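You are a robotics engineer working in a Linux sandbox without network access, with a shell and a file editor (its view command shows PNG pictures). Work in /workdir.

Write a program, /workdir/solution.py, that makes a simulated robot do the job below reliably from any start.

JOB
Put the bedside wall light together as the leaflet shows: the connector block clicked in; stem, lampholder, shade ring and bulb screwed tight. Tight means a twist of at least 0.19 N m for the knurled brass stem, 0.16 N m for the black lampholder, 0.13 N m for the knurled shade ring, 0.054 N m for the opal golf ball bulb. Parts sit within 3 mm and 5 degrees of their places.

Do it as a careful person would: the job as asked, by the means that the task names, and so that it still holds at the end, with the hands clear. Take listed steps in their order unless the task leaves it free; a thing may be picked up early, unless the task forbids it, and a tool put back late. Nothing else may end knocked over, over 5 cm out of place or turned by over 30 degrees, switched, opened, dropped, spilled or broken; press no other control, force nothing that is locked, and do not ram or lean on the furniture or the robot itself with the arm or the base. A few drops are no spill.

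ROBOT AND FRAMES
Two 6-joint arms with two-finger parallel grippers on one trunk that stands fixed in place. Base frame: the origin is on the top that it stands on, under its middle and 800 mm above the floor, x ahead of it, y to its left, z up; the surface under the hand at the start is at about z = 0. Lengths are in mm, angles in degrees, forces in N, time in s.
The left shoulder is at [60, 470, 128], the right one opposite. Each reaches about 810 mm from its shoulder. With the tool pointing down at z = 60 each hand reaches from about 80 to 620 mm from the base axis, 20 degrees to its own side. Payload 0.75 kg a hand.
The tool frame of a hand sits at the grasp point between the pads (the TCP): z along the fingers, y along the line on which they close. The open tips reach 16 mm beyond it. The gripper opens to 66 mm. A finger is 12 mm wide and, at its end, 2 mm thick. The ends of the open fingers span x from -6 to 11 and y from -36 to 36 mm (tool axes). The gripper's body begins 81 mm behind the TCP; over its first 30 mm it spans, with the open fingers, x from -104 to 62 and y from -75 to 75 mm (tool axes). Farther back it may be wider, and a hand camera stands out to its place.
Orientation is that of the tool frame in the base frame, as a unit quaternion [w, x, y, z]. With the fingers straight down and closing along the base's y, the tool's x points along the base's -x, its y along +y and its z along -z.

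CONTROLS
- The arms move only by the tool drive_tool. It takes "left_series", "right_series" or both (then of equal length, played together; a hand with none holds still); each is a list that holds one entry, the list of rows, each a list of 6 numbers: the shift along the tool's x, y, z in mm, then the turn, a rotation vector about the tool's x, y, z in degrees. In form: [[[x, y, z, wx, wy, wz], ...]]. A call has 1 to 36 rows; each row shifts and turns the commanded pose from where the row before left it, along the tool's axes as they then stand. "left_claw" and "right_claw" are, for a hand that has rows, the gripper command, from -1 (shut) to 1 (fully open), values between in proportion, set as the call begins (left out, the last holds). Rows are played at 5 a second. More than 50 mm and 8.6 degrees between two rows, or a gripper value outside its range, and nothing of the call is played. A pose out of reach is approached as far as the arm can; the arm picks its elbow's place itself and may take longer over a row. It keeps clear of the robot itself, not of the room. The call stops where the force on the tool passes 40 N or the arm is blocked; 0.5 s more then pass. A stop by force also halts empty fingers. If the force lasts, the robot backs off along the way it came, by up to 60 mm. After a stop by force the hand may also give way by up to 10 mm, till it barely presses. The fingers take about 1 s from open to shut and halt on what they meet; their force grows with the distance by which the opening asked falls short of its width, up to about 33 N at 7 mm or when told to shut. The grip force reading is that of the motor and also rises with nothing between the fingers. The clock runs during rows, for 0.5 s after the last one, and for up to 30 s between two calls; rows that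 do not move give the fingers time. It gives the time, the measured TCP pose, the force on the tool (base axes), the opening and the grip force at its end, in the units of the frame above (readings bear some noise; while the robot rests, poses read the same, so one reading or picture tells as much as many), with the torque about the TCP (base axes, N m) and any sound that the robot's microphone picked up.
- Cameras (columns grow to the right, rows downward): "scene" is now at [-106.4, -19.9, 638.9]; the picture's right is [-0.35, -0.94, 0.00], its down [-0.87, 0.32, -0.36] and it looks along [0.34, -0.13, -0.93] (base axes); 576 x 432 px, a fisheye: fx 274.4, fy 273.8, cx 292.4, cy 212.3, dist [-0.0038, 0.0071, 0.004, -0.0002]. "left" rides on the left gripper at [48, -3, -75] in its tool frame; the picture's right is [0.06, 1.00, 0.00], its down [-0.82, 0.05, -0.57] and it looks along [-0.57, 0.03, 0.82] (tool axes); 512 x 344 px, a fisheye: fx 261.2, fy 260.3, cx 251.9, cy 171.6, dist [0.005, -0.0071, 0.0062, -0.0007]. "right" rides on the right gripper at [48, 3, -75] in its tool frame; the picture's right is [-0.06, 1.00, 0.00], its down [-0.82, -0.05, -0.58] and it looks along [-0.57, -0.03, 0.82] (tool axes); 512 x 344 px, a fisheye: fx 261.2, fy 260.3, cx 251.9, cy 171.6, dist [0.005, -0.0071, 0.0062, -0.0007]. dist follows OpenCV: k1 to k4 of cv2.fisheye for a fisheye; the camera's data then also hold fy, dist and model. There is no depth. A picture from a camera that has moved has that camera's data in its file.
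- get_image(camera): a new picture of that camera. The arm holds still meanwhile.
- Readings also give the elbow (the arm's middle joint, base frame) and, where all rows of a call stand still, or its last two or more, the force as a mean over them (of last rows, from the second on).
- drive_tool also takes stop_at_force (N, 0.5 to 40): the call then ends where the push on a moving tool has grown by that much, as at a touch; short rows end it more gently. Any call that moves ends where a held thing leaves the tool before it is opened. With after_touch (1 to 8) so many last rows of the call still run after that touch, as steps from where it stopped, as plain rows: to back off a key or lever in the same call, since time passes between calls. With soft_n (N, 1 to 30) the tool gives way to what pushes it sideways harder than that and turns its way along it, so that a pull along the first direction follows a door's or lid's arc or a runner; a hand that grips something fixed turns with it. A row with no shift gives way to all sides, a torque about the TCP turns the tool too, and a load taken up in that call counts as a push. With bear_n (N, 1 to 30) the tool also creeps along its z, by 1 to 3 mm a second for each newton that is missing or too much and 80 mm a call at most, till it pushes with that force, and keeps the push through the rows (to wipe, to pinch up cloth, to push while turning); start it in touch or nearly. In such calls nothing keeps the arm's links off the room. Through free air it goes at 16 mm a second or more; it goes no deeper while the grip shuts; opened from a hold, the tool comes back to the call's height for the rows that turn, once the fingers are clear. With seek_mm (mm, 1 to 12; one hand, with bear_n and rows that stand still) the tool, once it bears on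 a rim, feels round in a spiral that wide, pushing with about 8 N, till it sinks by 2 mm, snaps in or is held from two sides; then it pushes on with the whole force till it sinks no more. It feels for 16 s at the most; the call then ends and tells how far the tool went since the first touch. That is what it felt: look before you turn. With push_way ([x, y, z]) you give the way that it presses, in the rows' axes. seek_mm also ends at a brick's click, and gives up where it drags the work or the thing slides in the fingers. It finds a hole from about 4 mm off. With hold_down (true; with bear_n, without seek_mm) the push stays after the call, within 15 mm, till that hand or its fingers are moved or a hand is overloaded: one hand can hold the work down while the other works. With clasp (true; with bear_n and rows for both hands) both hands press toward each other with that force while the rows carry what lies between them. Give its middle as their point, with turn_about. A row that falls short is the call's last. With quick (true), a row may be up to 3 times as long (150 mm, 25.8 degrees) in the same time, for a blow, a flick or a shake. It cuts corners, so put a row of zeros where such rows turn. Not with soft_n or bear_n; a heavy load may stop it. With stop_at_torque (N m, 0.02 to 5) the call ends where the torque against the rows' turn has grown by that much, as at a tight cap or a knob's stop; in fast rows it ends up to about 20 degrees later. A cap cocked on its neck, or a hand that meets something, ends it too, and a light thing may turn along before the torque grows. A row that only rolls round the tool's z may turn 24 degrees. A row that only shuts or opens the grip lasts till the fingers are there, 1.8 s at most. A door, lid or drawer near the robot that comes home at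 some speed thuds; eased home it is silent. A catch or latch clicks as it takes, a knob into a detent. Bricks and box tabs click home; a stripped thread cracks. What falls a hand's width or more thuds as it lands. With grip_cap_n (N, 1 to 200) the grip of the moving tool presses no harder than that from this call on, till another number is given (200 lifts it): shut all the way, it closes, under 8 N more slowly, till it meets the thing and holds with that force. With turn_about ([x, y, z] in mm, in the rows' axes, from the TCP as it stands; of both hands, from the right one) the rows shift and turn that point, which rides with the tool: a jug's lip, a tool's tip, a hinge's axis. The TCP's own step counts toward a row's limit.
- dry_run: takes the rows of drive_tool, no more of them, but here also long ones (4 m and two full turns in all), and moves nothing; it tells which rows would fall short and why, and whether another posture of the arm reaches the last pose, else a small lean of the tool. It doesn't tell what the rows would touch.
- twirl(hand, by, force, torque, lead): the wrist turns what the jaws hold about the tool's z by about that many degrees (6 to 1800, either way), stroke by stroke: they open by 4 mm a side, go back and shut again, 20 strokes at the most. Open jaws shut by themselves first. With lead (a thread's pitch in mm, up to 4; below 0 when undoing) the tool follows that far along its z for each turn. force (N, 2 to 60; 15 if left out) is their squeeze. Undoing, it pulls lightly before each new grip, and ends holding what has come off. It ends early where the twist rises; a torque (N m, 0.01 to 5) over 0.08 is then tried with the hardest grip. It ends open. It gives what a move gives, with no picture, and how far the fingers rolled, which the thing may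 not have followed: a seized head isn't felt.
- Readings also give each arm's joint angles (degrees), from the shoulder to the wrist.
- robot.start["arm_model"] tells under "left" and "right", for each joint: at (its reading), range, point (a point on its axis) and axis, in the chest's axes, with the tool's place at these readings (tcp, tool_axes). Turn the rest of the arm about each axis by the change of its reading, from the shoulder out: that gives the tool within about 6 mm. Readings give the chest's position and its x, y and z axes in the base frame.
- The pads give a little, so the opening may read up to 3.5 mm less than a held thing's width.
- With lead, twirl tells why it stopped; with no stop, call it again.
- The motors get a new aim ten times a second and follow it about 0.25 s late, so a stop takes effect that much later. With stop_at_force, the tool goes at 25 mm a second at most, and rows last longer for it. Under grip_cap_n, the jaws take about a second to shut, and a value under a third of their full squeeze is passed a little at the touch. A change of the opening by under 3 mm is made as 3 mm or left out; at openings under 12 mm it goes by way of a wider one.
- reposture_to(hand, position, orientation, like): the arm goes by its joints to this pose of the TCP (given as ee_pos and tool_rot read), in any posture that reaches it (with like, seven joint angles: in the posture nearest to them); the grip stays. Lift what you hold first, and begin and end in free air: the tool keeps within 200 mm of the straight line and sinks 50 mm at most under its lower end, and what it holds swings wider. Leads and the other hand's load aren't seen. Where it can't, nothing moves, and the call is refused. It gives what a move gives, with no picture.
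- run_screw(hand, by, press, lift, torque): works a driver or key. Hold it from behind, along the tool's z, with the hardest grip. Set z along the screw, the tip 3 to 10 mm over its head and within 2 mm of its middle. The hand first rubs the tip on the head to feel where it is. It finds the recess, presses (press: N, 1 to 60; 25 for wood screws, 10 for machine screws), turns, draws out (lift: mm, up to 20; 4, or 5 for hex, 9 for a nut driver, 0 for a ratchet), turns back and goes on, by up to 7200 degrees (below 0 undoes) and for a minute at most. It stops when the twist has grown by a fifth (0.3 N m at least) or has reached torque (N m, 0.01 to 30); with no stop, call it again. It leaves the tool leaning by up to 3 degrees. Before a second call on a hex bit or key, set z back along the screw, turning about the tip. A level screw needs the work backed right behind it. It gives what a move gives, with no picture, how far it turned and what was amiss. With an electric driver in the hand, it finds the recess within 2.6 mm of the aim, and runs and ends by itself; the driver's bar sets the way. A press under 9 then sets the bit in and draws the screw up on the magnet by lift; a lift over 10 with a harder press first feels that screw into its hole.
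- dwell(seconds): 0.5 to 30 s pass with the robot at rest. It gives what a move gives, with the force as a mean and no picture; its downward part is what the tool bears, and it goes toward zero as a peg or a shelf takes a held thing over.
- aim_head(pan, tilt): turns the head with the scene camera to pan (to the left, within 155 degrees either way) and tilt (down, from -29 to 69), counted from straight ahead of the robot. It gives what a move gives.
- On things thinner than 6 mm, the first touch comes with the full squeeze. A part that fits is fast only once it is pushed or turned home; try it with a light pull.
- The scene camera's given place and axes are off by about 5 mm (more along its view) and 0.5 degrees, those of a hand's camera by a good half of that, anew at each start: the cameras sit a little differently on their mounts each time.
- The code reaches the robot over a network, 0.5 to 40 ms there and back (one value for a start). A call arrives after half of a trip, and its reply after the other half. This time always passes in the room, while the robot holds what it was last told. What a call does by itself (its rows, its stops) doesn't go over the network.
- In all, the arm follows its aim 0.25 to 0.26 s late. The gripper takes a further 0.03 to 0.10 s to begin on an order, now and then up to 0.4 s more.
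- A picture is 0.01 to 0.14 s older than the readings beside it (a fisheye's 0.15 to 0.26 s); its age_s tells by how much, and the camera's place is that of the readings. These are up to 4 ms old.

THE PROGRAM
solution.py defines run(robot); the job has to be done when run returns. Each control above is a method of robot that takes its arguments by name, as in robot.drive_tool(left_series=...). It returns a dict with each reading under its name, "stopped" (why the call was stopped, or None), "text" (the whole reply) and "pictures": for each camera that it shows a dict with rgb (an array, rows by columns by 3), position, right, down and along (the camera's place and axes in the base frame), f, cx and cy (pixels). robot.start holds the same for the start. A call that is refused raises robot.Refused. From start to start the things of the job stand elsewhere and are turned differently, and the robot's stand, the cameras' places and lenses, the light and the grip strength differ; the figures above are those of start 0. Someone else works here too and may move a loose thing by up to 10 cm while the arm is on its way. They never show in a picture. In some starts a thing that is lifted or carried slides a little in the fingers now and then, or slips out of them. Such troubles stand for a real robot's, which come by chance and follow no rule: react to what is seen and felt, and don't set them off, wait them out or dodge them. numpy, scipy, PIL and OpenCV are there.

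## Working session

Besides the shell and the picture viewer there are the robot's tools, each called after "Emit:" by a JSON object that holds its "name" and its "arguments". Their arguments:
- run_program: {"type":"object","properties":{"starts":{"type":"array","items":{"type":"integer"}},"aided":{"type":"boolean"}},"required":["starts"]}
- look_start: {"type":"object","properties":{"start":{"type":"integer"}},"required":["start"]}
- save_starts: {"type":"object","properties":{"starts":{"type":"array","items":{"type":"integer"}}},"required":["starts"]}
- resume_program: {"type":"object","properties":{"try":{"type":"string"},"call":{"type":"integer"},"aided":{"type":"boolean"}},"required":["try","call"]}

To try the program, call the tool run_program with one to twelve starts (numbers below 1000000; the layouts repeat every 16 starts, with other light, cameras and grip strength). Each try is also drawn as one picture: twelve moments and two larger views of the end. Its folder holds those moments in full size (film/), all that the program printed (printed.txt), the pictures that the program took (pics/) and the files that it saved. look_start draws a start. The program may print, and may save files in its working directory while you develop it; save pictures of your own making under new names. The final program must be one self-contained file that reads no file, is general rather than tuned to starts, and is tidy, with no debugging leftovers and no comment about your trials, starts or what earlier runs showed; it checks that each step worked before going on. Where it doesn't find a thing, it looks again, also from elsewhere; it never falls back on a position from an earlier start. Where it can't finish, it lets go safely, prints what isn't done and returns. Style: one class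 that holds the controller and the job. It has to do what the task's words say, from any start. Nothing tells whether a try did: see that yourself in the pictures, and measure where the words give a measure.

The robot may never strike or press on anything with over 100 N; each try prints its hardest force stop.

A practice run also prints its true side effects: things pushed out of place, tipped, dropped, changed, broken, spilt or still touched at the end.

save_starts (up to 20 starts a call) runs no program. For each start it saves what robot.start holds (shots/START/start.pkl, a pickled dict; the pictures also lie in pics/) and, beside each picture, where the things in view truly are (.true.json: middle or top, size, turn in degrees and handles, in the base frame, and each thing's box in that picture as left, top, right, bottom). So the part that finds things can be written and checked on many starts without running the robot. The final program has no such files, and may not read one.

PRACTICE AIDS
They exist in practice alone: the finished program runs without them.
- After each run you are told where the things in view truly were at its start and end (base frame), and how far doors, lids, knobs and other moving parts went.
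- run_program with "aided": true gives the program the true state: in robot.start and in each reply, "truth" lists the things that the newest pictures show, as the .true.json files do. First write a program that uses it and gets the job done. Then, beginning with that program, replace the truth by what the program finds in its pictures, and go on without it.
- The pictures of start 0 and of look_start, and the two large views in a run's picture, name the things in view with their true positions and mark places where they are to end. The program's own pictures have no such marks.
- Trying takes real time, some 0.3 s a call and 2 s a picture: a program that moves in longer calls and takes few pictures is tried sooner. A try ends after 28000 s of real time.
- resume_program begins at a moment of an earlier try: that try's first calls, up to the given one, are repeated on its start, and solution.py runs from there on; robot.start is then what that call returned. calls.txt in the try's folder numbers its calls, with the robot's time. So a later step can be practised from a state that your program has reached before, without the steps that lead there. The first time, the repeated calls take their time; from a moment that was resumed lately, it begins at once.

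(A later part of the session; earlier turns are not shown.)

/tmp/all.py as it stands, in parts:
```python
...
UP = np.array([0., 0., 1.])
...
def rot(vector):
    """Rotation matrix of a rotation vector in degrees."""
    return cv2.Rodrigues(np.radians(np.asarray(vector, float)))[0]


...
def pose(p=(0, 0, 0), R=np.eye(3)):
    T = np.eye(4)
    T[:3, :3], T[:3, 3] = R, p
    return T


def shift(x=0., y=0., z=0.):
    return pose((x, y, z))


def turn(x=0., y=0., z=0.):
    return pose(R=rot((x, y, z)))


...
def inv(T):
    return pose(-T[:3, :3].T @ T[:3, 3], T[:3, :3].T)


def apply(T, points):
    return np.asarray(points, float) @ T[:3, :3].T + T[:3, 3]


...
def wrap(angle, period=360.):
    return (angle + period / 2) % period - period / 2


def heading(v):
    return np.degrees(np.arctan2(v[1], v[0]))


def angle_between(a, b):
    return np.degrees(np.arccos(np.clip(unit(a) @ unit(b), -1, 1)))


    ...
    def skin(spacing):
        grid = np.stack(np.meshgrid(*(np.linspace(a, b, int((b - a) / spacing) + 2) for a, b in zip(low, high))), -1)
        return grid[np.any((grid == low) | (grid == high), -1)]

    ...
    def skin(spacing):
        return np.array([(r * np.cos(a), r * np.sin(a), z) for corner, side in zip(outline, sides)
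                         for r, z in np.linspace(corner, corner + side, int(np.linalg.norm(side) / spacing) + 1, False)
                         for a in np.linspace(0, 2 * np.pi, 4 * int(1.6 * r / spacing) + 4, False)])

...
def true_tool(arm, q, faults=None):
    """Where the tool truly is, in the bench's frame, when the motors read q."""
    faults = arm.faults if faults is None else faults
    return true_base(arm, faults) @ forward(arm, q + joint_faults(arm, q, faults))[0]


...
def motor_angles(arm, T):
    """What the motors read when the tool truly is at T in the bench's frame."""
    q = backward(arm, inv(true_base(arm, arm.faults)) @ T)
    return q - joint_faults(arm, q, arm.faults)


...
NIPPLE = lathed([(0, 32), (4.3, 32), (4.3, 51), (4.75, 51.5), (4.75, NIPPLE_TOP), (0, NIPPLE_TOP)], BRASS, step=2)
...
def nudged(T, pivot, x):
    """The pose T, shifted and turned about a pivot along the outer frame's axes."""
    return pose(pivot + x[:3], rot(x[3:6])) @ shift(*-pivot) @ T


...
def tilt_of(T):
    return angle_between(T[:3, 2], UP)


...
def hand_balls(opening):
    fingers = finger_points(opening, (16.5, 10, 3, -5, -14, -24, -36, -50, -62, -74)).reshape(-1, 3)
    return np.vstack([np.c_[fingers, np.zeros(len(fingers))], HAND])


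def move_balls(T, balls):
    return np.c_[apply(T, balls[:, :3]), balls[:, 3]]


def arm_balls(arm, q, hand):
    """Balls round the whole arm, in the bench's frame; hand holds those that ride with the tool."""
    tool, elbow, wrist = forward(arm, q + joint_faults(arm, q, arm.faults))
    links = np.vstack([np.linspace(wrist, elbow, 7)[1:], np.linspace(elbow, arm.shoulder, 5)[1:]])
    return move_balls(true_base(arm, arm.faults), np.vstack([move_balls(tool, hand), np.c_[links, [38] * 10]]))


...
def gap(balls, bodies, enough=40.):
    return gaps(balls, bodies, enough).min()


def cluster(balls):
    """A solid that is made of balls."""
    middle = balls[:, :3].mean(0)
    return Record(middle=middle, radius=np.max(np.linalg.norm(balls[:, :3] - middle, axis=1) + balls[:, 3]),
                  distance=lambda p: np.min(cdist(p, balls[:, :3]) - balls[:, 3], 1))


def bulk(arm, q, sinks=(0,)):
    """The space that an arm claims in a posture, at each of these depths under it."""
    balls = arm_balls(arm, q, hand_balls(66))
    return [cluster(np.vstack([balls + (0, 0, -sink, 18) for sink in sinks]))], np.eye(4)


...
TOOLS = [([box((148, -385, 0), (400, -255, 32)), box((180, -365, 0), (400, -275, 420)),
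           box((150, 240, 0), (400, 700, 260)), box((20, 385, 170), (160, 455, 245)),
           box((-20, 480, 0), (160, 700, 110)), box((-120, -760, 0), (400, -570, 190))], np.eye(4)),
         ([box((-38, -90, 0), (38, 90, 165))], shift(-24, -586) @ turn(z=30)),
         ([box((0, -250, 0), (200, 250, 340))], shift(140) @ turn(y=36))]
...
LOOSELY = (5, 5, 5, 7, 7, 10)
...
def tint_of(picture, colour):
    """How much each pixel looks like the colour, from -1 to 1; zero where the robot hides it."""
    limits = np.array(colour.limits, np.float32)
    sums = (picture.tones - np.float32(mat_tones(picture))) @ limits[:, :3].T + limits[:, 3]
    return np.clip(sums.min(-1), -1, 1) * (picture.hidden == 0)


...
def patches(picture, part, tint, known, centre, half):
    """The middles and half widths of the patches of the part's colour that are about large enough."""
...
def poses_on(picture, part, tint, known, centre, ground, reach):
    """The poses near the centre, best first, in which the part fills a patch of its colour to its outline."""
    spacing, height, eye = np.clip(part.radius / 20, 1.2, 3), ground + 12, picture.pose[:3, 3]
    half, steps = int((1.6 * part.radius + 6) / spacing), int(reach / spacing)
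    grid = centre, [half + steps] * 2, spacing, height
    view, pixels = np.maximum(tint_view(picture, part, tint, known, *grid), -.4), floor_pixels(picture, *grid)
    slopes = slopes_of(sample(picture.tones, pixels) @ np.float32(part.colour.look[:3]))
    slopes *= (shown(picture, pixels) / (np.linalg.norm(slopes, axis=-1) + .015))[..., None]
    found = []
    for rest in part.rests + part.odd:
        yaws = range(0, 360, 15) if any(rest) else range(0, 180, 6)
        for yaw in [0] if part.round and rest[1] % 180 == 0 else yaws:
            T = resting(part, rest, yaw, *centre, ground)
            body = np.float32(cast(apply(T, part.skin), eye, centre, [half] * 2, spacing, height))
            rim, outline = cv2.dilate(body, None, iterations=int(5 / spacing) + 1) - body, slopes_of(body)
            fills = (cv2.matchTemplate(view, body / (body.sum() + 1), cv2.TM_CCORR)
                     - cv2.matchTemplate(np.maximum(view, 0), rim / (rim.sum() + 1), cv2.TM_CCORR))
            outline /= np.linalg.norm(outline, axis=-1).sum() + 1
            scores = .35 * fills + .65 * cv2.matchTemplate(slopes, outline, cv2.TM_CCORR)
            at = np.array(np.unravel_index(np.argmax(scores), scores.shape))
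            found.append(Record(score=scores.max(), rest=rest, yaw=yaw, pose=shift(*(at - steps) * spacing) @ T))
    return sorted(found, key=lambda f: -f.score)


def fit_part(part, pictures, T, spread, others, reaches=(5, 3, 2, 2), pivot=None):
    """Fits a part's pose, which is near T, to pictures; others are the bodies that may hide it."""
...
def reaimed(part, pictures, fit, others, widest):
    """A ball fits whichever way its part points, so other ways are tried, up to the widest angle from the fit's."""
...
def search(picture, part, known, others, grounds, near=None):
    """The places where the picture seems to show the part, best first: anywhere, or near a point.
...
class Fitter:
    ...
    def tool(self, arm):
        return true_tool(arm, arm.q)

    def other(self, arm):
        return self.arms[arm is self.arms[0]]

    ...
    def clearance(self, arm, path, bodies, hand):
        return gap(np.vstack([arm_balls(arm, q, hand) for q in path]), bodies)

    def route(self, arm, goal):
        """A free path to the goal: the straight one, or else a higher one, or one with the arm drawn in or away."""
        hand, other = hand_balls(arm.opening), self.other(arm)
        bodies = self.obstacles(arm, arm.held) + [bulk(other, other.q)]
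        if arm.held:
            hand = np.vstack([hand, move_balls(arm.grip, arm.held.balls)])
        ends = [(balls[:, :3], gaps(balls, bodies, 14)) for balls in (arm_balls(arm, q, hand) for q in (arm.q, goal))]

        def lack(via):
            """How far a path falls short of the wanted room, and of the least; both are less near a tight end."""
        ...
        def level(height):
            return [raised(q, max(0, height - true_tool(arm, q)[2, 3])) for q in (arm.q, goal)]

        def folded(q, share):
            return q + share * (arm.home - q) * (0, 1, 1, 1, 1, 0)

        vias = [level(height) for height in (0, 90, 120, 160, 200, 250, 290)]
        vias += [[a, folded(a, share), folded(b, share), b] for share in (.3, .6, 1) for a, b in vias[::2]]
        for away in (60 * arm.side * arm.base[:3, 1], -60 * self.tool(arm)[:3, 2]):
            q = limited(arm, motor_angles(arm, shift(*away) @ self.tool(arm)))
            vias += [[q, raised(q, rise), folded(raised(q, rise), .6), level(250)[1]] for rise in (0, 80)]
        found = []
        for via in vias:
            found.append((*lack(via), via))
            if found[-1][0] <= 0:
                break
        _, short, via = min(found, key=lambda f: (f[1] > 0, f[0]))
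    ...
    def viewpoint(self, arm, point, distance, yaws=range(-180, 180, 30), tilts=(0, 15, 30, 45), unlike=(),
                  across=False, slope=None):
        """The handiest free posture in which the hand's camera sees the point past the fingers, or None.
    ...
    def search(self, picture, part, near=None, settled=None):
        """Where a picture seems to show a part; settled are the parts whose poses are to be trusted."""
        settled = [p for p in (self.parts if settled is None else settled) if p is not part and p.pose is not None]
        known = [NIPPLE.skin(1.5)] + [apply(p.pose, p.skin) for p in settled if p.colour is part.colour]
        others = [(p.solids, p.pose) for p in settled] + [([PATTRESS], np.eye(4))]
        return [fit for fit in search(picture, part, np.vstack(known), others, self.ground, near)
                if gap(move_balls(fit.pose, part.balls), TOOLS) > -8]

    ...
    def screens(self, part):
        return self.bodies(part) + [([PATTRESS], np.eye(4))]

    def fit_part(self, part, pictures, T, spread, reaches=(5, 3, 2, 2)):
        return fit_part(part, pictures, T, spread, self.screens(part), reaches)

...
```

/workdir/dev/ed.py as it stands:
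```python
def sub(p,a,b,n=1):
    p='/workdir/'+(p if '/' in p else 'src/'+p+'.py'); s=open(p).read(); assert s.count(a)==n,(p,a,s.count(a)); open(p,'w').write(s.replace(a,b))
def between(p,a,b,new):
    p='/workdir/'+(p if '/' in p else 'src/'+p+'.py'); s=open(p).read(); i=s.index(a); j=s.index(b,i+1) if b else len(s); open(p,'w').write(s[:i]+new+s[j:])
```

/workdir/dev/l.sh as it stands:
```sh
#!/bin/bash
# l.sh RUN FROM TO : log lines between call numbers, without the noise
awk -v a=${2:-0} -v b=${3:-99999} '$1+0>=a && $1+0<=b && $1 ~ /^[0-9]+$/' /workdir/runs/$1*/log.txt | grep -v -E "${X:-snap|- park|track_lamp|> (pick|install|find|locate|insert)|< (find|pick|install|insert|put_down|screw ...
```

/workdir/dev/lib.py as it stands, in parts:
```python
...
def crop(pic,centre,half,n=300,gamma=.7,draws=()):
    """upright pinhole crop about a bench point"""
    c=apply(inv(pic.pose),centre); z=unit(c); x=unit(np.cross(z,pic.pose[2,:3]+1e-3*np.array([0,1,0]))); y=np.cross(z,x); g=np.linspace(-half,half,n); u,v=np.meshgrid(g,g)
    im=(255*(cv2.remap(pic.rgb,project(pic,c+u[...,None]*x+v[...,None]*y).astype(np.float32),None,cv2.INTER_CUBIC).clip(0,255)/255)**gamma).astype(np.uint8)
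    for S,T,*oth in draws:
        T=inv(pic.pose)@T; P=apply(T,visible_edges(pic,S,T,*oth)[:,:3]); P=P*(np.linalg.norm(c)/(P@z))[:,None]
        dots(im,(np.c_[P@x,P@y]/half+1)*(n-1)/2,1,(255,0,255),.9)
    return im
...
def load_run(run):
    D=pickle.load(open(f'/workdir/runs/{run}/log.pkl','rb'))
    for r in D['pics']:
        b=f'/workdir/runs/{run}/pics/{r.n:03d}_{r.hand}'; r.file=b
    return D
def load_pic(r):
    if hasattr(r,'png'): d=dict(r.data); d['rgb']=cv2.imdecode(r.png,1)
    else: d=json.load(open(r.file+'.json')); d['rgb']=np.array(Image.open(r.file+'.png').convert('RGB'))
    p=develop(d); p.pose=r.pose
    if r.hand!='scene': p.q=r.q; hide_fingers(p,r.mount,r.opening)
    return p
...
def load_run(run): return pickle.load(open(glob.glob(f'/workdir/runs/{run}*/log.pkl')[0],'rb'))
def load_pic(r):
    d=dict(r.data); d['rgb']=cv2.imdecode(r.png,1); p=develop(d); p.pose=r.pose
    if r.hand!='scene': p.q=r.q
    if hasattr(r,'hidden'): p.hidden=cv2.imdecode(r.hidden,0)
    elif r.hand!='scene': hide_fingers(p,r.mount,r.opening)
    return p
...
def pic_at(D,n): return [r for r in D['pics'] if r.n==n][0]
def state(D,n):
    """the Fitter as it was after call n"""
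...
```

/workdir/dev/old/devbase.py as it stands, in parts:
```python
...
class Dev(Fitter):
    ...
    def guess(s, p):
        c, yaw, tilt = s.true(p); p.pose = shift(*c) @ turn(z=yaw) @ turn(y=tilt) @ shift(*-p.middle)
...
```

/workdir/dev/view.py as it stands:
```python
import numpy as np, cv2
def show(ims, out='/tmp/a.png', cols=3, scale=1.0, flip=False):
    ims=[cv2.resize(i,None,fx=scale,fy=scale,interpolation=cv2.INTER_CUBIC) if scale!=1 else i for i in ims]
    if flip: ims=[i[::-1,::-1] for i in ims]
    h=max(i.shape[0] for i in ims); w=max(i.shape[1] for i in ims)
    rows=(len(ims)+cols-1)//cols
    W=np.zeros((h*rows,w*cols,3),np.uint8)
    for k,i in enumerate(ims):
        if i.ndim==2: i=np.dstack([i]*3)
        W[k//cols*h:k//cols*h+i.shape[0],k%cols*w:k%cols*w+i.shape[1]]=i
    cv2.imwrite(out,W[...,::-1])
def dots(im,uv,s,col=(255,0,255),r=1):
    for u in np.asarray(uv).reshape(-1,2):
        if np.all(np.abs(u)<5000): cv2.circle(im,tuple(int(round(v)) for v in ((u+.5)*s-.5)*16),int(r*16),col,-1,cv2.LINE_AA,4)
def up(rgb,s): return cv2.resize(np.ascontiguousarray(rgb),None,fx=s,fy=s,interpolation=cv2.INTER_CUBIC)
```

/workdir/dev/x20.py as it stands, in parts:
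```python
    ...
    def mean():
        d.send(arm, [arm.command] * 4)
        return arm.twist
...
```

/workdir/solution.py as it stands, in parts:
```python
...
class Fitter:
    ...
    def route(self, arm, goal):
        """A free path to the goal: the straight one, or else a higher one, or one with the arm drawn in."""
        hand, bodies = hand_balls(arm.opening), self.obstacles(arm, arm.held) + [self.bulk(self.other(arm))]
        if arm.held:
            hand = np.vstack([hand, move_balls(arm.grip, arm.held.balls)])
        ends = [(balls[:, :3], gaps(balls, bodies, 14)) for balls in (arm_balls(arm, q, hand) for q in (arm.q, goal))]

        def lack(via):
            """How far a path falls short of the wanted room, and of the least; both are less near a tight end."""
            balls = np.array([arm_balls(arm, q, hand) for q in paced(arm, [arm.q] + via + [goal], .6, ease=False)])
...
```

```bash
cd /workdir && python3 - <<'E'
exec(open('/workdir/dev/ed.py').read())
sub('e_room','''    balls = arm_balls(arm, q, hand_balls(66))
    return [cluster(np.vstack([balls + (0, 0, -sink, 18) for sink in sinks]))], np.eye(4)''','''    balls = arm_balls(arm, q, hand_balls(arm.opening)) * (1, 1, 1, 1.3)
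    return [cluster(np.vstack([balls - (0, 0, sink, 0) for sink in sinks]))], np.eye(4)''')
E
cat > /tmp/t3.py <<'E'
import sys
exec(open('/workdir/dev/lib.py').read())
D=load_run('029_start24'); s=state(D,659)
L,R=s.arms
for held in (R.held,None):
  R.held=held
  for a in s.arms:
    t=time.time()
    try: print(a.hand,np.array(s.route(a,a.home)).round(0).tolist(),'%.1f'%(time.time()-t))
    except RuntimeError as e: print(a.hand,e)
for f in sorted(glob.glob('runs/02[89]_*')):
    D=pickle.load(open(f+'/log.pkl','rb')); seen=set()
    for i,r in enumerate(D['pics']):
      for name in ('shade','bulb'):
        if r.hand!='scene' and name not in seen and name not in r.fitted and r.poses[name] is not None and np.hypot(*r.poses[name][:2,3])<20 and not r.held:
            seen.add(name); s=state(D,r.n); o=[a for a in s.arms if a.hand==r.hand][0]; arm=s.other(o); part=arm.held=[p for p in s.parts if p.name==name][0]
            o.q=o.home
            for scale in (1,1.25,1.6):
                q=s.viewpoint(o,part.pose[:3,3].copy(),scale*(125+part.radius),tilts=(20,35,50,65),slope=part.watched)
                if q is not None: break
            if q is None: print(f,name,'NONE'); continue
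            eye=apply(true_tool(o,q),o.mount[:3,3]); was=r.pose[:3,3]
            try: s.route(o,q); ok=''
            except RuntimeError as e: ok=e
            print(f[5:],part.name,scale,eye.round(0),'slope %.0f'%angle_between(eye-part.pose[:3,3],UP),'was',was.round(0),'%.0f'%angle_between(was-part.pose[:3,3],UP),ok)
E
python3 /tmp/t3.py
```

```text
left the arm has no free way
right the arm has no free way
left the arm has no free way
right the arm has no free way
028_start25 shade 1 [-61.  96. 322.] slope 36 was [-63.  99. 322.] 36 
028_start25 bulb 1 [-75. 127. 229.] slope 66 was [-80. 130. 227.] 67 
028_start26 shade 1 [-54. 101. 324.] slope 36 was [-54. 102. 327.] 35 
028_start26 bulb 1 [-66. 133. 230.] slope 66 was [-66. 137. 229.] 66 
028_start27 shade 1 [-58. -98. 322.] slope 36 was [-55. -98. 322.] 35 
028_start27 bulb 1 [-78. 123. 231.] slope 66 was [-83. 128. 229.] 67 
028_start28 shade 1 [-52. 100. 320.] slope 36 was [-55. 108. 324.] 37 
028_start30 shade 1 [-52. 100. 318.] slope 36 was [-53. 103. 320.] 36 
028_start30 bulb 1.25 [-83. 171. 247.] slope 65 was [-113.  154.  240.] 67 
028_start35 shade 1 [-48.  98. 322.] slope 36 was [-47.  99. 317.] 37 
028_start38 shade 1 [-53. 100. 322.] slope 36 was [-55. 104. 319.] 37 
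028_start38 bulb 1 [-46. 142. 231.] slope 65 was [-47. 148. 226.] 67 
029_start17 shade 1 [-53.  99. 324.] slope 36 was [-52. 101. 321.] 36 
029_start17 bulb 1 [-66. 130. 230.] slope 65 was [-67. 133. 226.] 67 
029_start18 shade 1 [-57.  97. 322.] slope 36 was [-52.  96. 316.] 36 
029_start18 bulb 1.6 [-84. 223. 274.] slope 65 was [-113.  209.  266.] 66 
029_start20 shade 1 [-26. 108. 328.] slope 35 was [-26. 109. 331.] 35 
029_start20 bulb 1 [-44. 139. 233.] slope 65 was [-46. 142. 233.] 65 
029_start21 shade 1 [-63.  96. 320.] slope 36 was [-66.  97. 319.] 37 
029_start21 bulb 1 [-83. 126. 225.] slope 66 was [-85. 127. 226.] 66 
029_start23 shade 1 [-53.  99. 323.] slope 36 was [-54. 100. 323.] 36 
029_start23 bulb 1 [-45. 139. 230.] slope 65 was [-46. 141. 227.] 66 
029_start24 shade 1 [-60.  95. 318.] slope 36 was [-56.  96. 314.] 36 
029_start28 shade 1 [ -55. -101.  318.] slope 36 was [ -58. -101.  318.] 36 
029_start28 bulb 1 [-63. 136. 229.] slope 65 was [-67. 144. 228.] 67 
029_start35 shade 1 [-49.  99. 321.] slope 36 was [-50.  98. 314.] 37 
029_start35 bulb 1 [-63. 133. 230.] slope 65 was [-63. 130. 225.] 66 
```

```bash
cd /workdir && cat > /tmp/t5.py <<'E'
import sys
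exec(open('/workdir/dev/lib.py').read())
D=load_run('029_start24'); s=state(D,659)
L,R=s.arms; R.held=None
bl=arm_balls(L,L.q,hand_balls(L.opening)); br=arm_balls(R,R.q,hand_balls(R.opening))
d=cdist(bl[:,:3],br[:,:3])-bl[:,3:]-br[:,3]; a,b=np.unravel_index(d.argmin(),d.shape); print(d.min(),a,b,bl[a],br[b])
print(s.tool(L).round(2),s.tool(R).round(2),R.opening)
for arm in s.arms:
  o=s.other(arm); hand=hand_balls(arm.opening)
  for away in (np.array([0,60*arm.side,0]),-60*s.tool(arm)[:3,2],np.array([0,0,60]),np.array([60,0,0]),np.array([-60,0,0]),np.array([0,0,-60])):
    print(arm.hand,away.round(0),[round(float(s.clearance(arm,[motor_angles(arm,shift(*away*k)@s.tool(arm))],[bulk(o,o.q)],hand)),1) for k in (0,.1,.25,.5,1)])
E
python3 /tmp/t5.py
```

```text
-0.5347874255100491 92 172 [ -97.35 -281.2   306.98    0.  ] [ -96.55 -283.69  310.6     5.  ]
[[   0.95   -0.23    0.22  -84.05]
 [   0.1    -0.42   -0.9  -287.53]
 [   0.3     0.88   -0.38  266.06]
 [   0.      0.      0.      1.  ]] [[  -0.4    -0.62   -0.68 -102.43]
 [  -0.47    0.77   -0.43 -362.98]
 [   0.79    0.15   -0.6   229.67]
 [   0.      0.      0.      1.  ]] 43.4
left [ 0. 60.  0.] [-2.0, -1.8, -1.9, -2.4, 7.8]
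left [-13.  54.  23.] [-2.0, -1.6, -2.3, -2.4, 11.2]
left [ 0  0 60] [-2.0, -3.0, 0.1, -3.9, -1.0]
left [60  0  0] [-2.0, -1.9, -0.8, -7.9, -35.8]
left [-60   0   0] [-2.0, -2.3, -1.7, 4.3, 31.3]
left [  0   0 -60] [-2.0, -1.0, -2.8, 2.5, 1.9]
right [  0. -60.   0.] [-0.5, -0.3, -0.4, -0.9, 9.3]
right [41. 26. 36.] [-0.5, 0.5, 2.7, 2.0, 3.8]
right [ 0  0 60] [-0.5, 0.5, -1.3, 3.7, 3.4]
right [60  0  0] [-0.5, -0.8, -0.2, 4.3, 31.3]
right [-60   0   0] [-0.5, -0.4, 0.7, -2.8, -26.4]
right [  0   0 -60] [-0.5, -1.5, 1.6, -2.4, -1.9]
```

```bash
cd /workdir && python3 - <<'E'
exec(open('/workdir/dev/ed.py').read())
between('m_motion',"        for away in (60","        found = []\n","")
sub('m_motion',"or one with the arm drawn in or away.","or one with the arm drawn in.")
E
X=zzz dev/l.sh 029_start28 515 560 | cut -c1-200; cat > /tmp/t6.py <<'E'
exec(open('/workdir/dev/lib.py').read())
D=load_run('029_start28'); part=None
for n in (531,533,535):
    s=state(D,n); part=s.parts[-1]; r=pic_at(D,n); p=load_pic(r)
    t=[v for k,v in r.truth.items() if k.endswith('bulb')][0]; b=[v for k,v in r.truth.items() if k.endswith('pattress')][0]
    B=shift(*b['centre'][:2])@turn(z=wrap(b['yaw']+90,180)); c=apply(inv(B),t['centre']); print(n,'true',c,t['yaw'],t['tilt'])
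    settled=[x for x in s.parts if x is not part]
    known=np.vstack([NIPPLE.skin(1.5)]+[apply(x.pose,x.skin) for x in settled if x.colour is part.colour])
    for near in (None,c):
      for f in search(p,part,known,s.screens(part),s.ground,near)[:3]:
        print('   ',near is None,f.pose[:3,3],'t%.0f h%.0f'%(tilt_of(f.pose),heading(f.pose[:3,2])),'share %.2f of %d score %.2f'%(f.share,f.count,f.score),f.guess.rest,f.guess.yaw,'toolgap %.1f'%gap(move_balls(f.pose,part.balls),TOOLS))
E
python3 /tmp/t6.py
```

```text
 515 1088 - withdraw [r [-0.3 0.7 197.7] t0 r-159 o66.0 F[-1.5 -3.9 -1.6] tw-0.00] 
 515 1088 < screw [r [-0.3 0.7 197.7] t0 r-159 o66.0 F[-1.5 -3.9 -1.6] tw-0.00] 
 515 1088 < install 
 515 1088 == MARK inspect shade ring
 515 1088 > inspect shade ring
 517 1094 . snap right [-85.4 -77.8 223.3] sd [3.6 2.2] [2.4 1.1] False
 517 1094 > track_lamp right
 519 1097 . snap right [-51.5 -26.1 271.0] sd [3.6 2.2] [2.4 1.1] False
 521 1101 . snap right [-61.3 -161.3 151.5] SIGHT sd [3.3 1.6] [3.0 2.1] True
 521 1101 < track_lamp 
 523 1107 . snap right [39.7 -71.7 253.3] sd [3.3 1.6] [3.0 2.1] True
 523 1107 fit shade ring <[0.0 0.0 122.2] t0.0 h0> -> <[-0.1 2.0 122.2] t0.2 h0> 0.89 of 137
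 523 1107 fit shade ring <[0.0 0.0 131.2] t0.0 h0> -> <[0.4 1.2 129.0] t5.7 h0> 0.35 of 189
 523 1107 fit shade ring <[0.0 0.0 140.2] t0.0 h0> -> <[-0.3 1.5 136.0] t3.0 h0> 0.37 of 230
 523 1107 fit shade ring <[0.0 0.0 149.2] t0.0 h0> -> <[0.3 1.1 147.6] t2.5 h0> 0.05 of 259
 523 1107 < inspect True shade ring: mine [-0.0 1.9 128.6] t0.2 ERR [-0.0 1.9 -0.4] t0 y-64 
 523 1107 < fit cpu 6
 523 1107 > fit bulb
 523 1107 == MARK find bulb
 523 1107 > find bulb
 524 1110 - park 
 525 1110 - survey 
 525 1110 == MARK inspect bulb
 525 1110 > inspect bulb
 527 1115 . snap right [-94.8 -85.9 273.7] SIGHT sd [3.3 1.6] [3.1 1.7] True
 529 1119 . snap right [41.5 -81.1 307.9] SIGHT sd [3.3 1.5] [3.1 1.5] True
 529 1119 fit bulb <[0.0 0.0 132.0] t0.0 h0> -> <[-1.6 1.0 129.6] t3.4 h0> 0.19 of 179
 529 1119 fit bulb <[0.0 0.0 137.7] t0.0 h0> -> <[1.1 -0.2 137.3] t2.0 h0> 0.17 of 193
 529 1119 fit bulb <[0.0 0.0 143.3] t0.0 h0> -> <[1.6 -1.2 143.9] t3.0 h0> 0.16 of 210
 529 1119 fit bulb <[0.0 0.0 149.0] t0.0 h0> -> <[0.5 -2.8 147.1] t4.8 h-0> 0.20 of 225
 529 1119 < inspect False bulb: unknown; true [136.4 -309.7 29.0] 
 531 1124 . snap right [65.2 -538.8 259.0] sd [3.3 1.5] [3.1 1.5] True
 531 1124 > locate bulb [133.9 -281.0 29.6]
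 533 1128 . snap right [132.9 -328.4 187.4] sd [3.3 1.5] [3.1 1.5] True
 535 1133 . snap right [22.8 -337.2 137.5] sd [3.3 1.5] [3.1 1.5] True
 535 1133 < locate True bulb: mine [134.1 -285.7 23.9] t44.3 ERR [-2.4 23.9 -5.1] t71 y-73 cpu 5
 535 1133 < find cpu 7
 535 1133 - choose_move move(bulb right tilt 45 w 45 final True <[143.6 -260.7 -3.5] t44.3 h-111> -> <[0.0 0.0 132.0] t0.0 h-30>) 
 535 1133 > track_lamp left
 536 1142 - park 
 538 1146 . snap left [-54.6 31.1 271.0] SIGHT sd [3.4 1.5] [-7.7 0.1] True
 538 1146 < track_lamp 
 538 1146 > track_lamp right
 538 1146 < track_lamp 
 538 1146 > pick move(bulb right tilt 45 w 45 final True <[143.6 -260.7 -3.5] t44.3 h-111> -> <[0.0 0.0 132.0] t0.0 h-30>)
 539 1150 - park 
 541 1154 . snap right [79.6 -331.7 159.7] sd [3.3 1.5] [3.1 1.5] True
 541 1154 - confirm (<[143.4 -261.0 -3.5] t44.3 h-111>,0.3) [r [112.0 -289.4 86.9] t21 r-36 o66.0 F[-1.1 0.9 3.3] tw-0.06] bulb: mine [133.8 -285.9 24.0] t44.3 ERR [-2.6 23.8 -5.0] t71 y-73 
 543 1156 . snap right [84.4 -332.6 139.5] sd [3.3 1.5] [3.1 1.5] True
 543 1156 - confirm (<[143.1 -261.1 -3.5] t44.4 h-111>,0.5) [r [117.7 -291.0 67.0] t21 r-34 o66.0 F[-1.1 0.1 2.7] tw0.06] bulb: mine [133.3 -286.1 23.9] t44.4 ERR [-3.1 23.6 -5.1] t71 y-73 
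 547 1164 - shut [r [126.5 -293.4 43.9] t21 r-33 o43.7 F[-0.2 -0.2 1.9] tw0.06] 
 549 1166 . snap right [93.4 -334.2 145.5] sd [3.3 1.5] [3.1 1.5] True
 549 1166 - measure_held fit(0.41 of 47 x[0.2 -0.6 0.5 -0.0 -0.5 0.0]) bulb: mine [132.9 -285.0 52.4] t44.7 ERR [-2.5 23.7 -5.6] t71 y-71 grip <[-36.0 -0.8 47.9] t134.6 h0> 
 549 1166 < pick 
 549 1166 > install move(bulb right tilt 45 w 45 final True <[143.6 -260.7 -3.5] t44.3 h-111> -> <[0.0 0.0 132.0] t0.0 h-30>)
 549 1166 > insert right bulb <[0.0 0.0 132.0] t0.0 h-30>
 552 1175 . snap right [30.2 -9.4 309.2] sd [3.3 1.5] [3.1 1.5] True
 552 1175 - measure_held fit(0.47 of 50 x[2.2 0.8 -0.8 -0.5 3.9 -0.4]) bulb: mine [1.6 -0.1 199.8] t3.5 ERR [13.6 -3.9 -19.2] t105 y-84 grip <[-35.2 0.7 49.8] t138.4 h-1> 
 552 1175 - carry [r [8.3 -4.4 221.7] t45 r85 foot [-0.2 1.4 161.6] t3.5 o43.7 F[-6.0 -9.1 -3.6] tw0.03] 
 553 1175 . snap right [30.2 -9.4 309.2] sd [3.3 1.5] [3.1 1.5] True
 555 1179 . snap left [-66.8 144.2 228.2] SIGHT sd [3.3 1.5] [-8.3 -0.2] True
 555 1179 - measure_held fit(0.44 of 136 x[-0.3 0.2 0.5 0.2 0.9 2.1]) bulb: mine [1.3 -10.8 203.9] t42.5 ERR [13.4 -14.6 -15.1] t105 y-84 grip <[-37.9 -33.4 27.6] t109.5 h41> 
 558 1189 . snap right [20.3 -70.3 272.2] sd [3.3 1.5] [3.1 1.5] True
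 559 1189 . snap left [-65.3 143.5 229.0] SIGHT sd [3.3 1.5] [-8.1 -0.0] True
 559 1189 - measure_held fit(0.52 of 110 x[-0.1 -0.0 -0.0 -2.5 -0.7 5.8]) bulb: mine [-1.6 -11.4 195.6] t46.7 ERR [12.4 -11.2 -14.4] t108 y-91 grip <[-13.6 -50.4 -3.4] t76.3 h74> 
531 true [ 136.43 -309.67   29.  ] -73.0 71
    True [ 141.41 -245.51   17.28] t71 h-102 share 0.78 of 81 score 0.73 (0, 73) 255 toolgap -3.1
    True [201.77 222.49   3.82] t60 h-77 share 0.56 of 64 score 0.55 (0, 60) 285 toolgap -62.4
    False [ 141.51 -245.81   17.49] t71 h-102 share 0.80 of 82 score 0.74 (0, 73) 255 toolgap -3.0
    False [ 141.06 -245.04   17.02] t71 h-101 share 0.79 of 83 score 0.73 (0, 73) 255 toolgap -3.1
    False [ 189.65 -187.07    6.11] t73 h74 share 0.43 of 128 score 0.45 (0, 73) 75 toolgap -60.1
533 true [ 136.43 -309.67   29.  ] -73.0 71
    True [ 148.76 -343.35   17.22] t70 h111 share 0.77 of 97 score 0.56 (0, 73) 105 toolgap -5.6
    False [ 148.71 -343.37   17.19] t70 h111 share 0.77 of 99 score 0.56 (0, 73) 105 toolgap -5.6
    False [ 192.72 -185.23    9.13] t81 h66 share 0.40 of 126 score 0.38 (0, 73) 60 toolgap -67.1
535 true [ 136.43 -309.67   29.  ] -73.0 71
    True [ 189.92 -291.87   10.78] t71 h180 share 0.46 of 83 score 0.39 (0, 73) 180 toolgap -15.0
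    False [ 147.69 -344.14   18.58] t72 h110 share 0.88 of 109 score 0.65 (0, 92) 90 toolgap -4.6
    False [ 213.71 -167.96    5.04] t68 h51 share 0.28 of 108 score 0.38 (0, 73) 45 toolgap -90.8
    False [ 344.45 -187.54   12.42] t83 h154 share 0.42 of 117 score 0.32 (0, 73) 165 toolgap -99.2
```

```bash
cd /workdir && sed -n '/^def fit_edges/,/^def firm/p' src/b_vision.py; cat > /tmp/t7.py <<'E'
exec(open('/workdir/dev/lib.py').read())
D=load_run('029_start28')
s=state(D,535); part=s.parts[-1]; P=[load_pic(pic_at(D,n)) for n in (533,535)]
def tell(tag,f): print(tag,f.pose[:3,3],'t%.0f h%.0f'%(tilt_of(f.pose),heading(f.pose[:3,2])),'share %.2f of %d support %.1f merit %.1f'%(f.share,f.count,f.support,f.merit))
near=np.array([133.9,-281,29.6])
for k in (1,2):
    finds=s.search(P[k-1],part,near)
    for f in finds: tell('find %.2f'%f.score,f)
    fits=[s.fit_part(part,P[:k],f.pose,LOOSELY) for f in finds[:2] if f.score>.45]
    for f in fits: tell('  fit',f)
    fit=max(fits,key=lambda f:f.merit); r=reaimed(part,P[:k],fit,s.screens(part),180); tell('  reaimed',r)
    near=apply(r.pose,part.middle)
ims=[crop(p,np.array([135,-310,29.]),60,400,draws=[(part.solids,T)]) for T in (fit.pose,r.pose) for p in P]
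show(ims,cols=2)
E
python3 /tmp/t7.py
```

```text
def fit_edges(sights, spread, reaches=(8, 5, 3, 2, 2), x=None):
    """Fits bodies to the edges in pictures.

    A sight is (picture, solids, place, others): place(x) is the pose of the solids in the
    camera's frame and others are the bodies that may hide them.  The unknowns x are
    expected near zero, within spread.  Support counts the points that lie on an edge.
    """
    spread = np.asarray(spread, float)
    x = np.zeros(len(spread)) if x is None else np.array(x, float)
    for reach in reaches:
        slopes, offsets, weights = [np.zeros((0, len(x)))], [np.zeros(0)], [np.zeros(0)]
        for picture, solids, place, others in sights:
            T = place(x)
            edges = visible_edges(picture, solids, T, others)
            if len(edges):
                at, normal = marks(picture, move_edges(T, edges))
                offset, clear = find_edges(picture, at, normal, edges[:, 9:], reach)
                nudged = np.array([apply(place(x + d), edges[:, :3]) for d in .01 * np.eye(len(x))])
                slopes.append(100 * np.sum((project(picture, nudged) - at) * normal, -1).T)
                offsets.append(offset)
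                weights.append(clear)
        A, b, clear = np.vstack(slopes), np.concatenate(offsets), np.concatenate(weights)
        step = np.zeros(len(x))
        for width in reach * np.array([1., .7, .5, .4, .4, .4]):
            w = clear / (1 + ((b - A @ step) / width) ** 2) ** 2
            step = np.linalg.solve(A.T @ (A * w[:, None]) + np.diag(spread ** -2.), A.T @ (w * b) - x / spread ** 2)
        x = x + step
    support = np.sum(clear * np.exp(-.5 * ((b - A @ step) / .8) ** 2))
    return Record(x=x, slopes=A * np.sqrt(w)[:, None], support=support, count=len(b), share=support / max(len(b), 1),
                  merit=support - .3 * len(b))


def firm_evidence(slopes):
find 0.50 [ 129.96 -257.19   -1.71] t46 h-89 share 0.72 of 105 support 75.8 merit 44.3
  fit [ 130.22 -257.6    -2.36] t45 h-90 share 0.72 of 103 support 74.5 merit 43.6
  reaimed [ 130.22 -257.6    -2.36] t45 h-90 share 0.72 of 103 support 74.5 merit 43.6Traceback (most recent call last):
  File "/tmp/t7.py", line 11, in <module>
    fit=max(fits,key=lambda f:f.merit); r=reaimed(part,P[:k],fit,s.screens(part),180); tell('  reaimed',r)
ValueError: max() iterable argument is empty
```

```bash
cd /workdir && cat > /tmp/t7.py <<'E'
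exec(open('/workdir/dev/lib.py').read())
D=load_run('029_start28')
s=state(D,535); part=s.parts[-1]; P=[load_pic(pic_at(D,n)) for n in (533,535)]
def tell(tag,f): print(tag,f.pose[:3,3],'ball',apply(f.pose,54*UP),'t%.0f h%.0f'%(tilt_of(f.pose),heading(f.pose[:3,2])),'share %.2f of %d support %.1f merit %.1f'%(f.share,f.count,f.support,f.merit))
near=np.array([133.9,-281,29.6])
wrong=s.search(P[0],part,near)[0]; fit=s.fit_part(part,P,wrong.pose,LOOSELY); tell('wrong',fit)
right=s.fit_part(part,P,s.search(P[0],part)[0].pose,LOOSELY); tell('right',right)
ball=apply(fit.pose,54*UP); fits=[]
for angle in range(22,181,22):
    for way in np.linspace(0, 360, int(16.4 * np.sin(np.radians(angle))) + 1, False):
        T = nudged(fit.pose, ball, np.r_[0, 0, 0, fit.pose[:3, :3] @ rot((0, 0, way))[:, 0] * angle])
        f=fit_part(part, P, T, (3, 3, 3, 10, 10, 10), s.screens(part), (7, 4, 2, 2), ball); f.off=angle_between(T[:3,2],right.pose[:3,2]); fits.append(f)
for f in sorted(fits,key=lambda f:f.off)[:4]: tell('off %.0f'%f.off,f)
for f in sorted(fits,key=lambda f:-f.merit)[:4]: tell('best off %.0f'%f.off,f)
ims=[crop(p,np.array([135,-310,29.]),60,400,draws=[(part.solids,T)]) for T in (fit.pose,right.pose) for p in P]
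show(ims,cols=2)
E
python3 /tmp/t7.py
```

```text
wrong [ 130.59 -257.86   -3.12] ball [ 130.19 -295.97   35.13] t45 h-91 share 0.57 of 221 support 125.8 merit 59.5
right [ 148.75 -343.6    17.95] ball [ 130.06 -295.99   35.28] t71 h111 share 0.82 of 205 support 167.8 merit 106.3
off 3 [ 148.96 -343.48   17.8 ] ball [ 130.05 -296.03   35.32] t71 h112 share 0.83 of 207 support 171.2 merit 109.1
off 21 [ 136.84 -343.73   11.03] ball [ 130.22 -295.85   35.11] t64 h98 share 0.51 of 207 support 104.8 merit 42.7
off 21 [ 161.61 -335.52   16.23] ball [ 130.11 -295.87   34.99] t70 h128 share 0.62 of 214 support 132.7 merit 68.5
off 21 [ 151.82 -345.26   33.16] ball [ 130.09 -295.86   34.93] t88 h114 share 0.60 of 202 support 121.1 merit 60.5
best off 3 [ 148.96 -343.48   17.8 ] ball [ 130.05 -296.03   35.32] t71 h112 share 0.83 of 207 support 171.2 merit 109.1
best off 95 [ 139.1  -273.67  -13.22] ball [ 130.13 -295.97   35.13] t26 h-112 share 0.72 of 191 support 138.4 merit 81.1
best off 103 [ 149.53 -263.35   -3.36] ball [ 130.18 -295.96   35.08] t45 h-121 share 0.73 of 188 support 136.8 merit 80.4
best off 72 [ 142.39 -290.43  -17.12] ball [ 130.08 -296.02   35.16] t14 h-156 share 0.72 of 179 support 129.5 merit 75.8
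```

View /tmp/a.png

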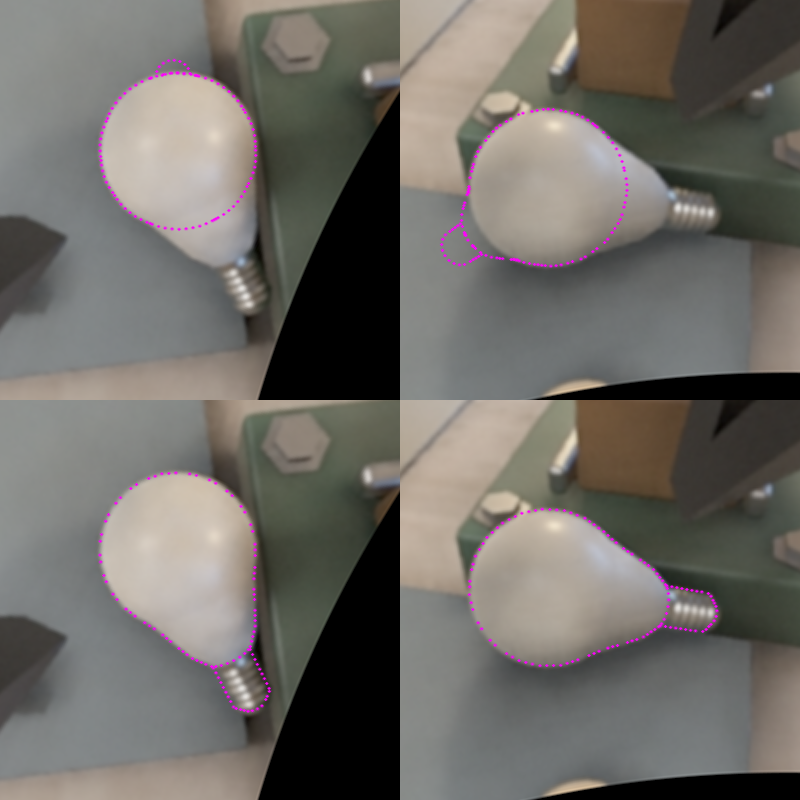

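```bash
cd /workdir && cat > /tmp/t7.py <<'E'
exec(open('/workdir/dev/lib.py').read())
D=load_run('029_start28')
s=state(D,535); part=s.parts[-1]; P=[load_pic(pic_at(D,n)) for n in (533,535)]
def tell(tag,f): print(tag,f.pose[:3,3],'ball',apply(f.pose,54*UP),'t%.0f h%.0f'%(tilt_of(f.pose),heading(f.pose[:3,2])),'share %.2f of %d support %.1f merit %.1f'%(f.share,f.count,f.support,f.merit))
known=np.vstack([NIPPLE.skin(1.5)]+[apply(x.pose,x.skin) for x in s.parts[:-1] if x.colour is part.colour])
ims=[]
for p in P:
  tint=tint_of(p,part.colour); ims+=[p.rgb,np.dstack([np.uint8(127+127*tint)]*3)]
  print(patches(p,part,tint,known,np.array([133.9,-281]),[152]*2))
  for c,g in (((133.9,-281),12),((136,-309),12),((136,-309),0)):
    G=poses_on(p,part,tint,known,np.array(c),g,35); print(c,g,[(round(float(x.score),2),x.rest[1],x.yaw) for x in G[:8]])
show(ims,cols=2)
E
python3 /tmp/t7.py
```

```text
[(array([ 126.4, -298.5,   24. ]), np.float64(17.5)), (array([ 220.15, -157.25,   24.  ]), np.float64(36.25))]
(133.9, -281) 12 [(0.28, 73, 270), (0.28, 73, 135), (0.28, 73, 285), (0.28, 60, 270), (0.27, 73, 105), (0.27, 73, 120), (0.26, 92, 135), (0.26, 73, 45)]
(136, -309) 12 [(0.35, 73, 105), (0.3, 73, 135), (0.29, 92, 105), (0.29, 60, 105), (0.28, 73, 120), (0.28, 92, 135), (0.27, 73, 270), (0.27, 73, 285)]
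(136, -309) 0 [(0.44, 73, 105), (0.43, 92, 105), (0.42, 60, 105), (0.37, 73, 135), (0.36, 60, 135), (0.36, 73, 120), (0.35, 60, 120), (0.35, 60, 270)]
[(array([ 167.65, -298.5 ,   24.  ]), np.float64(22.5)), (array([ 226.4, -163.5,   24. ]), np.float64(55.0)), (array([ 272.65, -192.25,   24.  ]), np.float64(13.75))]
(133.9, -281) 12 [(0.39, 73, 210), (0.38, 73, 195), (0.37, 73, 225), (0.34, 73, 180), (0.31, 73, 255), (0.28, 92, 210), (0.28, 73, 165), (0.27, 92, 225)]
(136, -309) 12 [(0.37, 73, 180), (0.37, 73, 195), (0.37, 73, 210), (0.35, 73, 105), (0.32, 73, 165), (0.31, 73, 120), (0.3, 73, 225), (0.3, 73, 150)]
(136, -309) 0 [(0.43, 60, 120), (0.43, 60, 150), (0.42, 73, 105), (0.42, 60, 135), (0.39, 92, 90), (0.38, 60, 165), (0.37, 60, 180), (0.37, 92, 75)]
```

View /tmp/a.png

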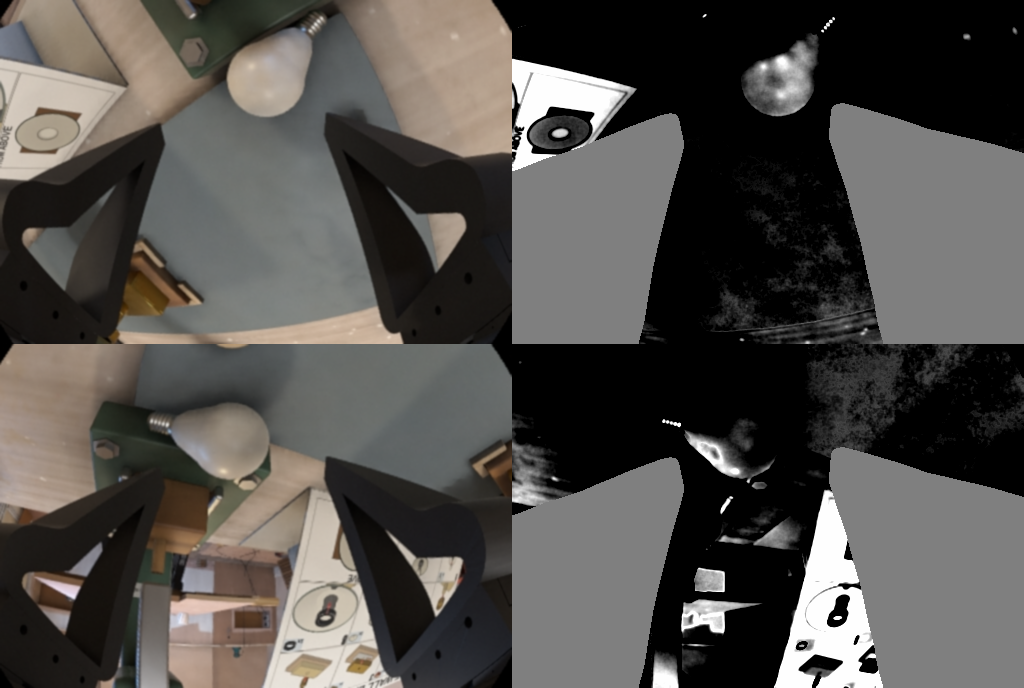

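```bash
cd /workdir && cat > /tmp/t8.py <<'E'
exec(open('/workdir/dev/lib.py').read())
import re
cases=[]
for f in sorted(glob.glob('runs/02[89]_*')):
    log=open(f+'/log.txt').read(); m=re.search(r'^ *(\d+) +\d+ +< locate True bulb',log,re.M)
    if not m: continue
    n=int(m.group(1)); D=pickle.load(open(f+'/log.pkl','rb')); s=state(D,n); part=s.parts[-1]
    R=[r for r in D['pics'] if r.n<=n][-2:]; P=[load_pic(r) for r in R]; T=[r for r in D['pics'] if r.n>n][0].poses['bulb']
    if f.endswith('029_start28'): T=s.fit_part(part,P,s.search(P[0],part)[0].pose,LOOSELY).pose
    cases.append((f,s,part,P,T))
cases=cases[::2]+cases[-2:-1]
for reaches,spread in (((7,4,2,2),(3,3,3,10,10,10)),((10,7,4,2),(1,1,1,15,15,15)),((10,7,4,2,2),(1,1,1,20,20,20)),((14,9,5,3,2),(1,1,1,20,20,20))):
    out=[];t=time.time()
    for a in (10,13,16):
        ok=[]
        for f,s,part,P,T0 in cases:
            ball=apply(T0,54*UP)
            for way in range(0,360,60):
                T=nudged(T0,ball,np.r_[0,0,0,T0[:3,:3]@rot((0,0,way))[:,0]*a])
                ft=fit_part(part,P,T,spread,s.screens(part),reaches,ball); ok.append(angle_between(ft.pose[:3,2],T0[:3,2])<3)
        out.append(round(float(np.mean(ok)),2))
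    print(reaches,spread,out,'%.0f ms'%((time.time()-t)/3/len(ok)*1000))
E
python3 /tmp/t8.py
```

```text
(7, 4, 2, 2) (3, 3, 3, 10, 10, 10) [0.54, 0.3, 0.09] 27 ms
(10, 7, 4, 2) (1, 1, 1, 15, 15, 15) [0.85, 0.61, 0.46] 27 ms
(10, 7, 4, 2, 2) (1, 1, 1, 20, 20, 20) [0.89, 0.61, 0.48] 35 ms
(14, 9, 5, 3, 2) (1, 1, 1, 20, 20, 20) [0.96, 0.87, 0.72] 35 ms
```

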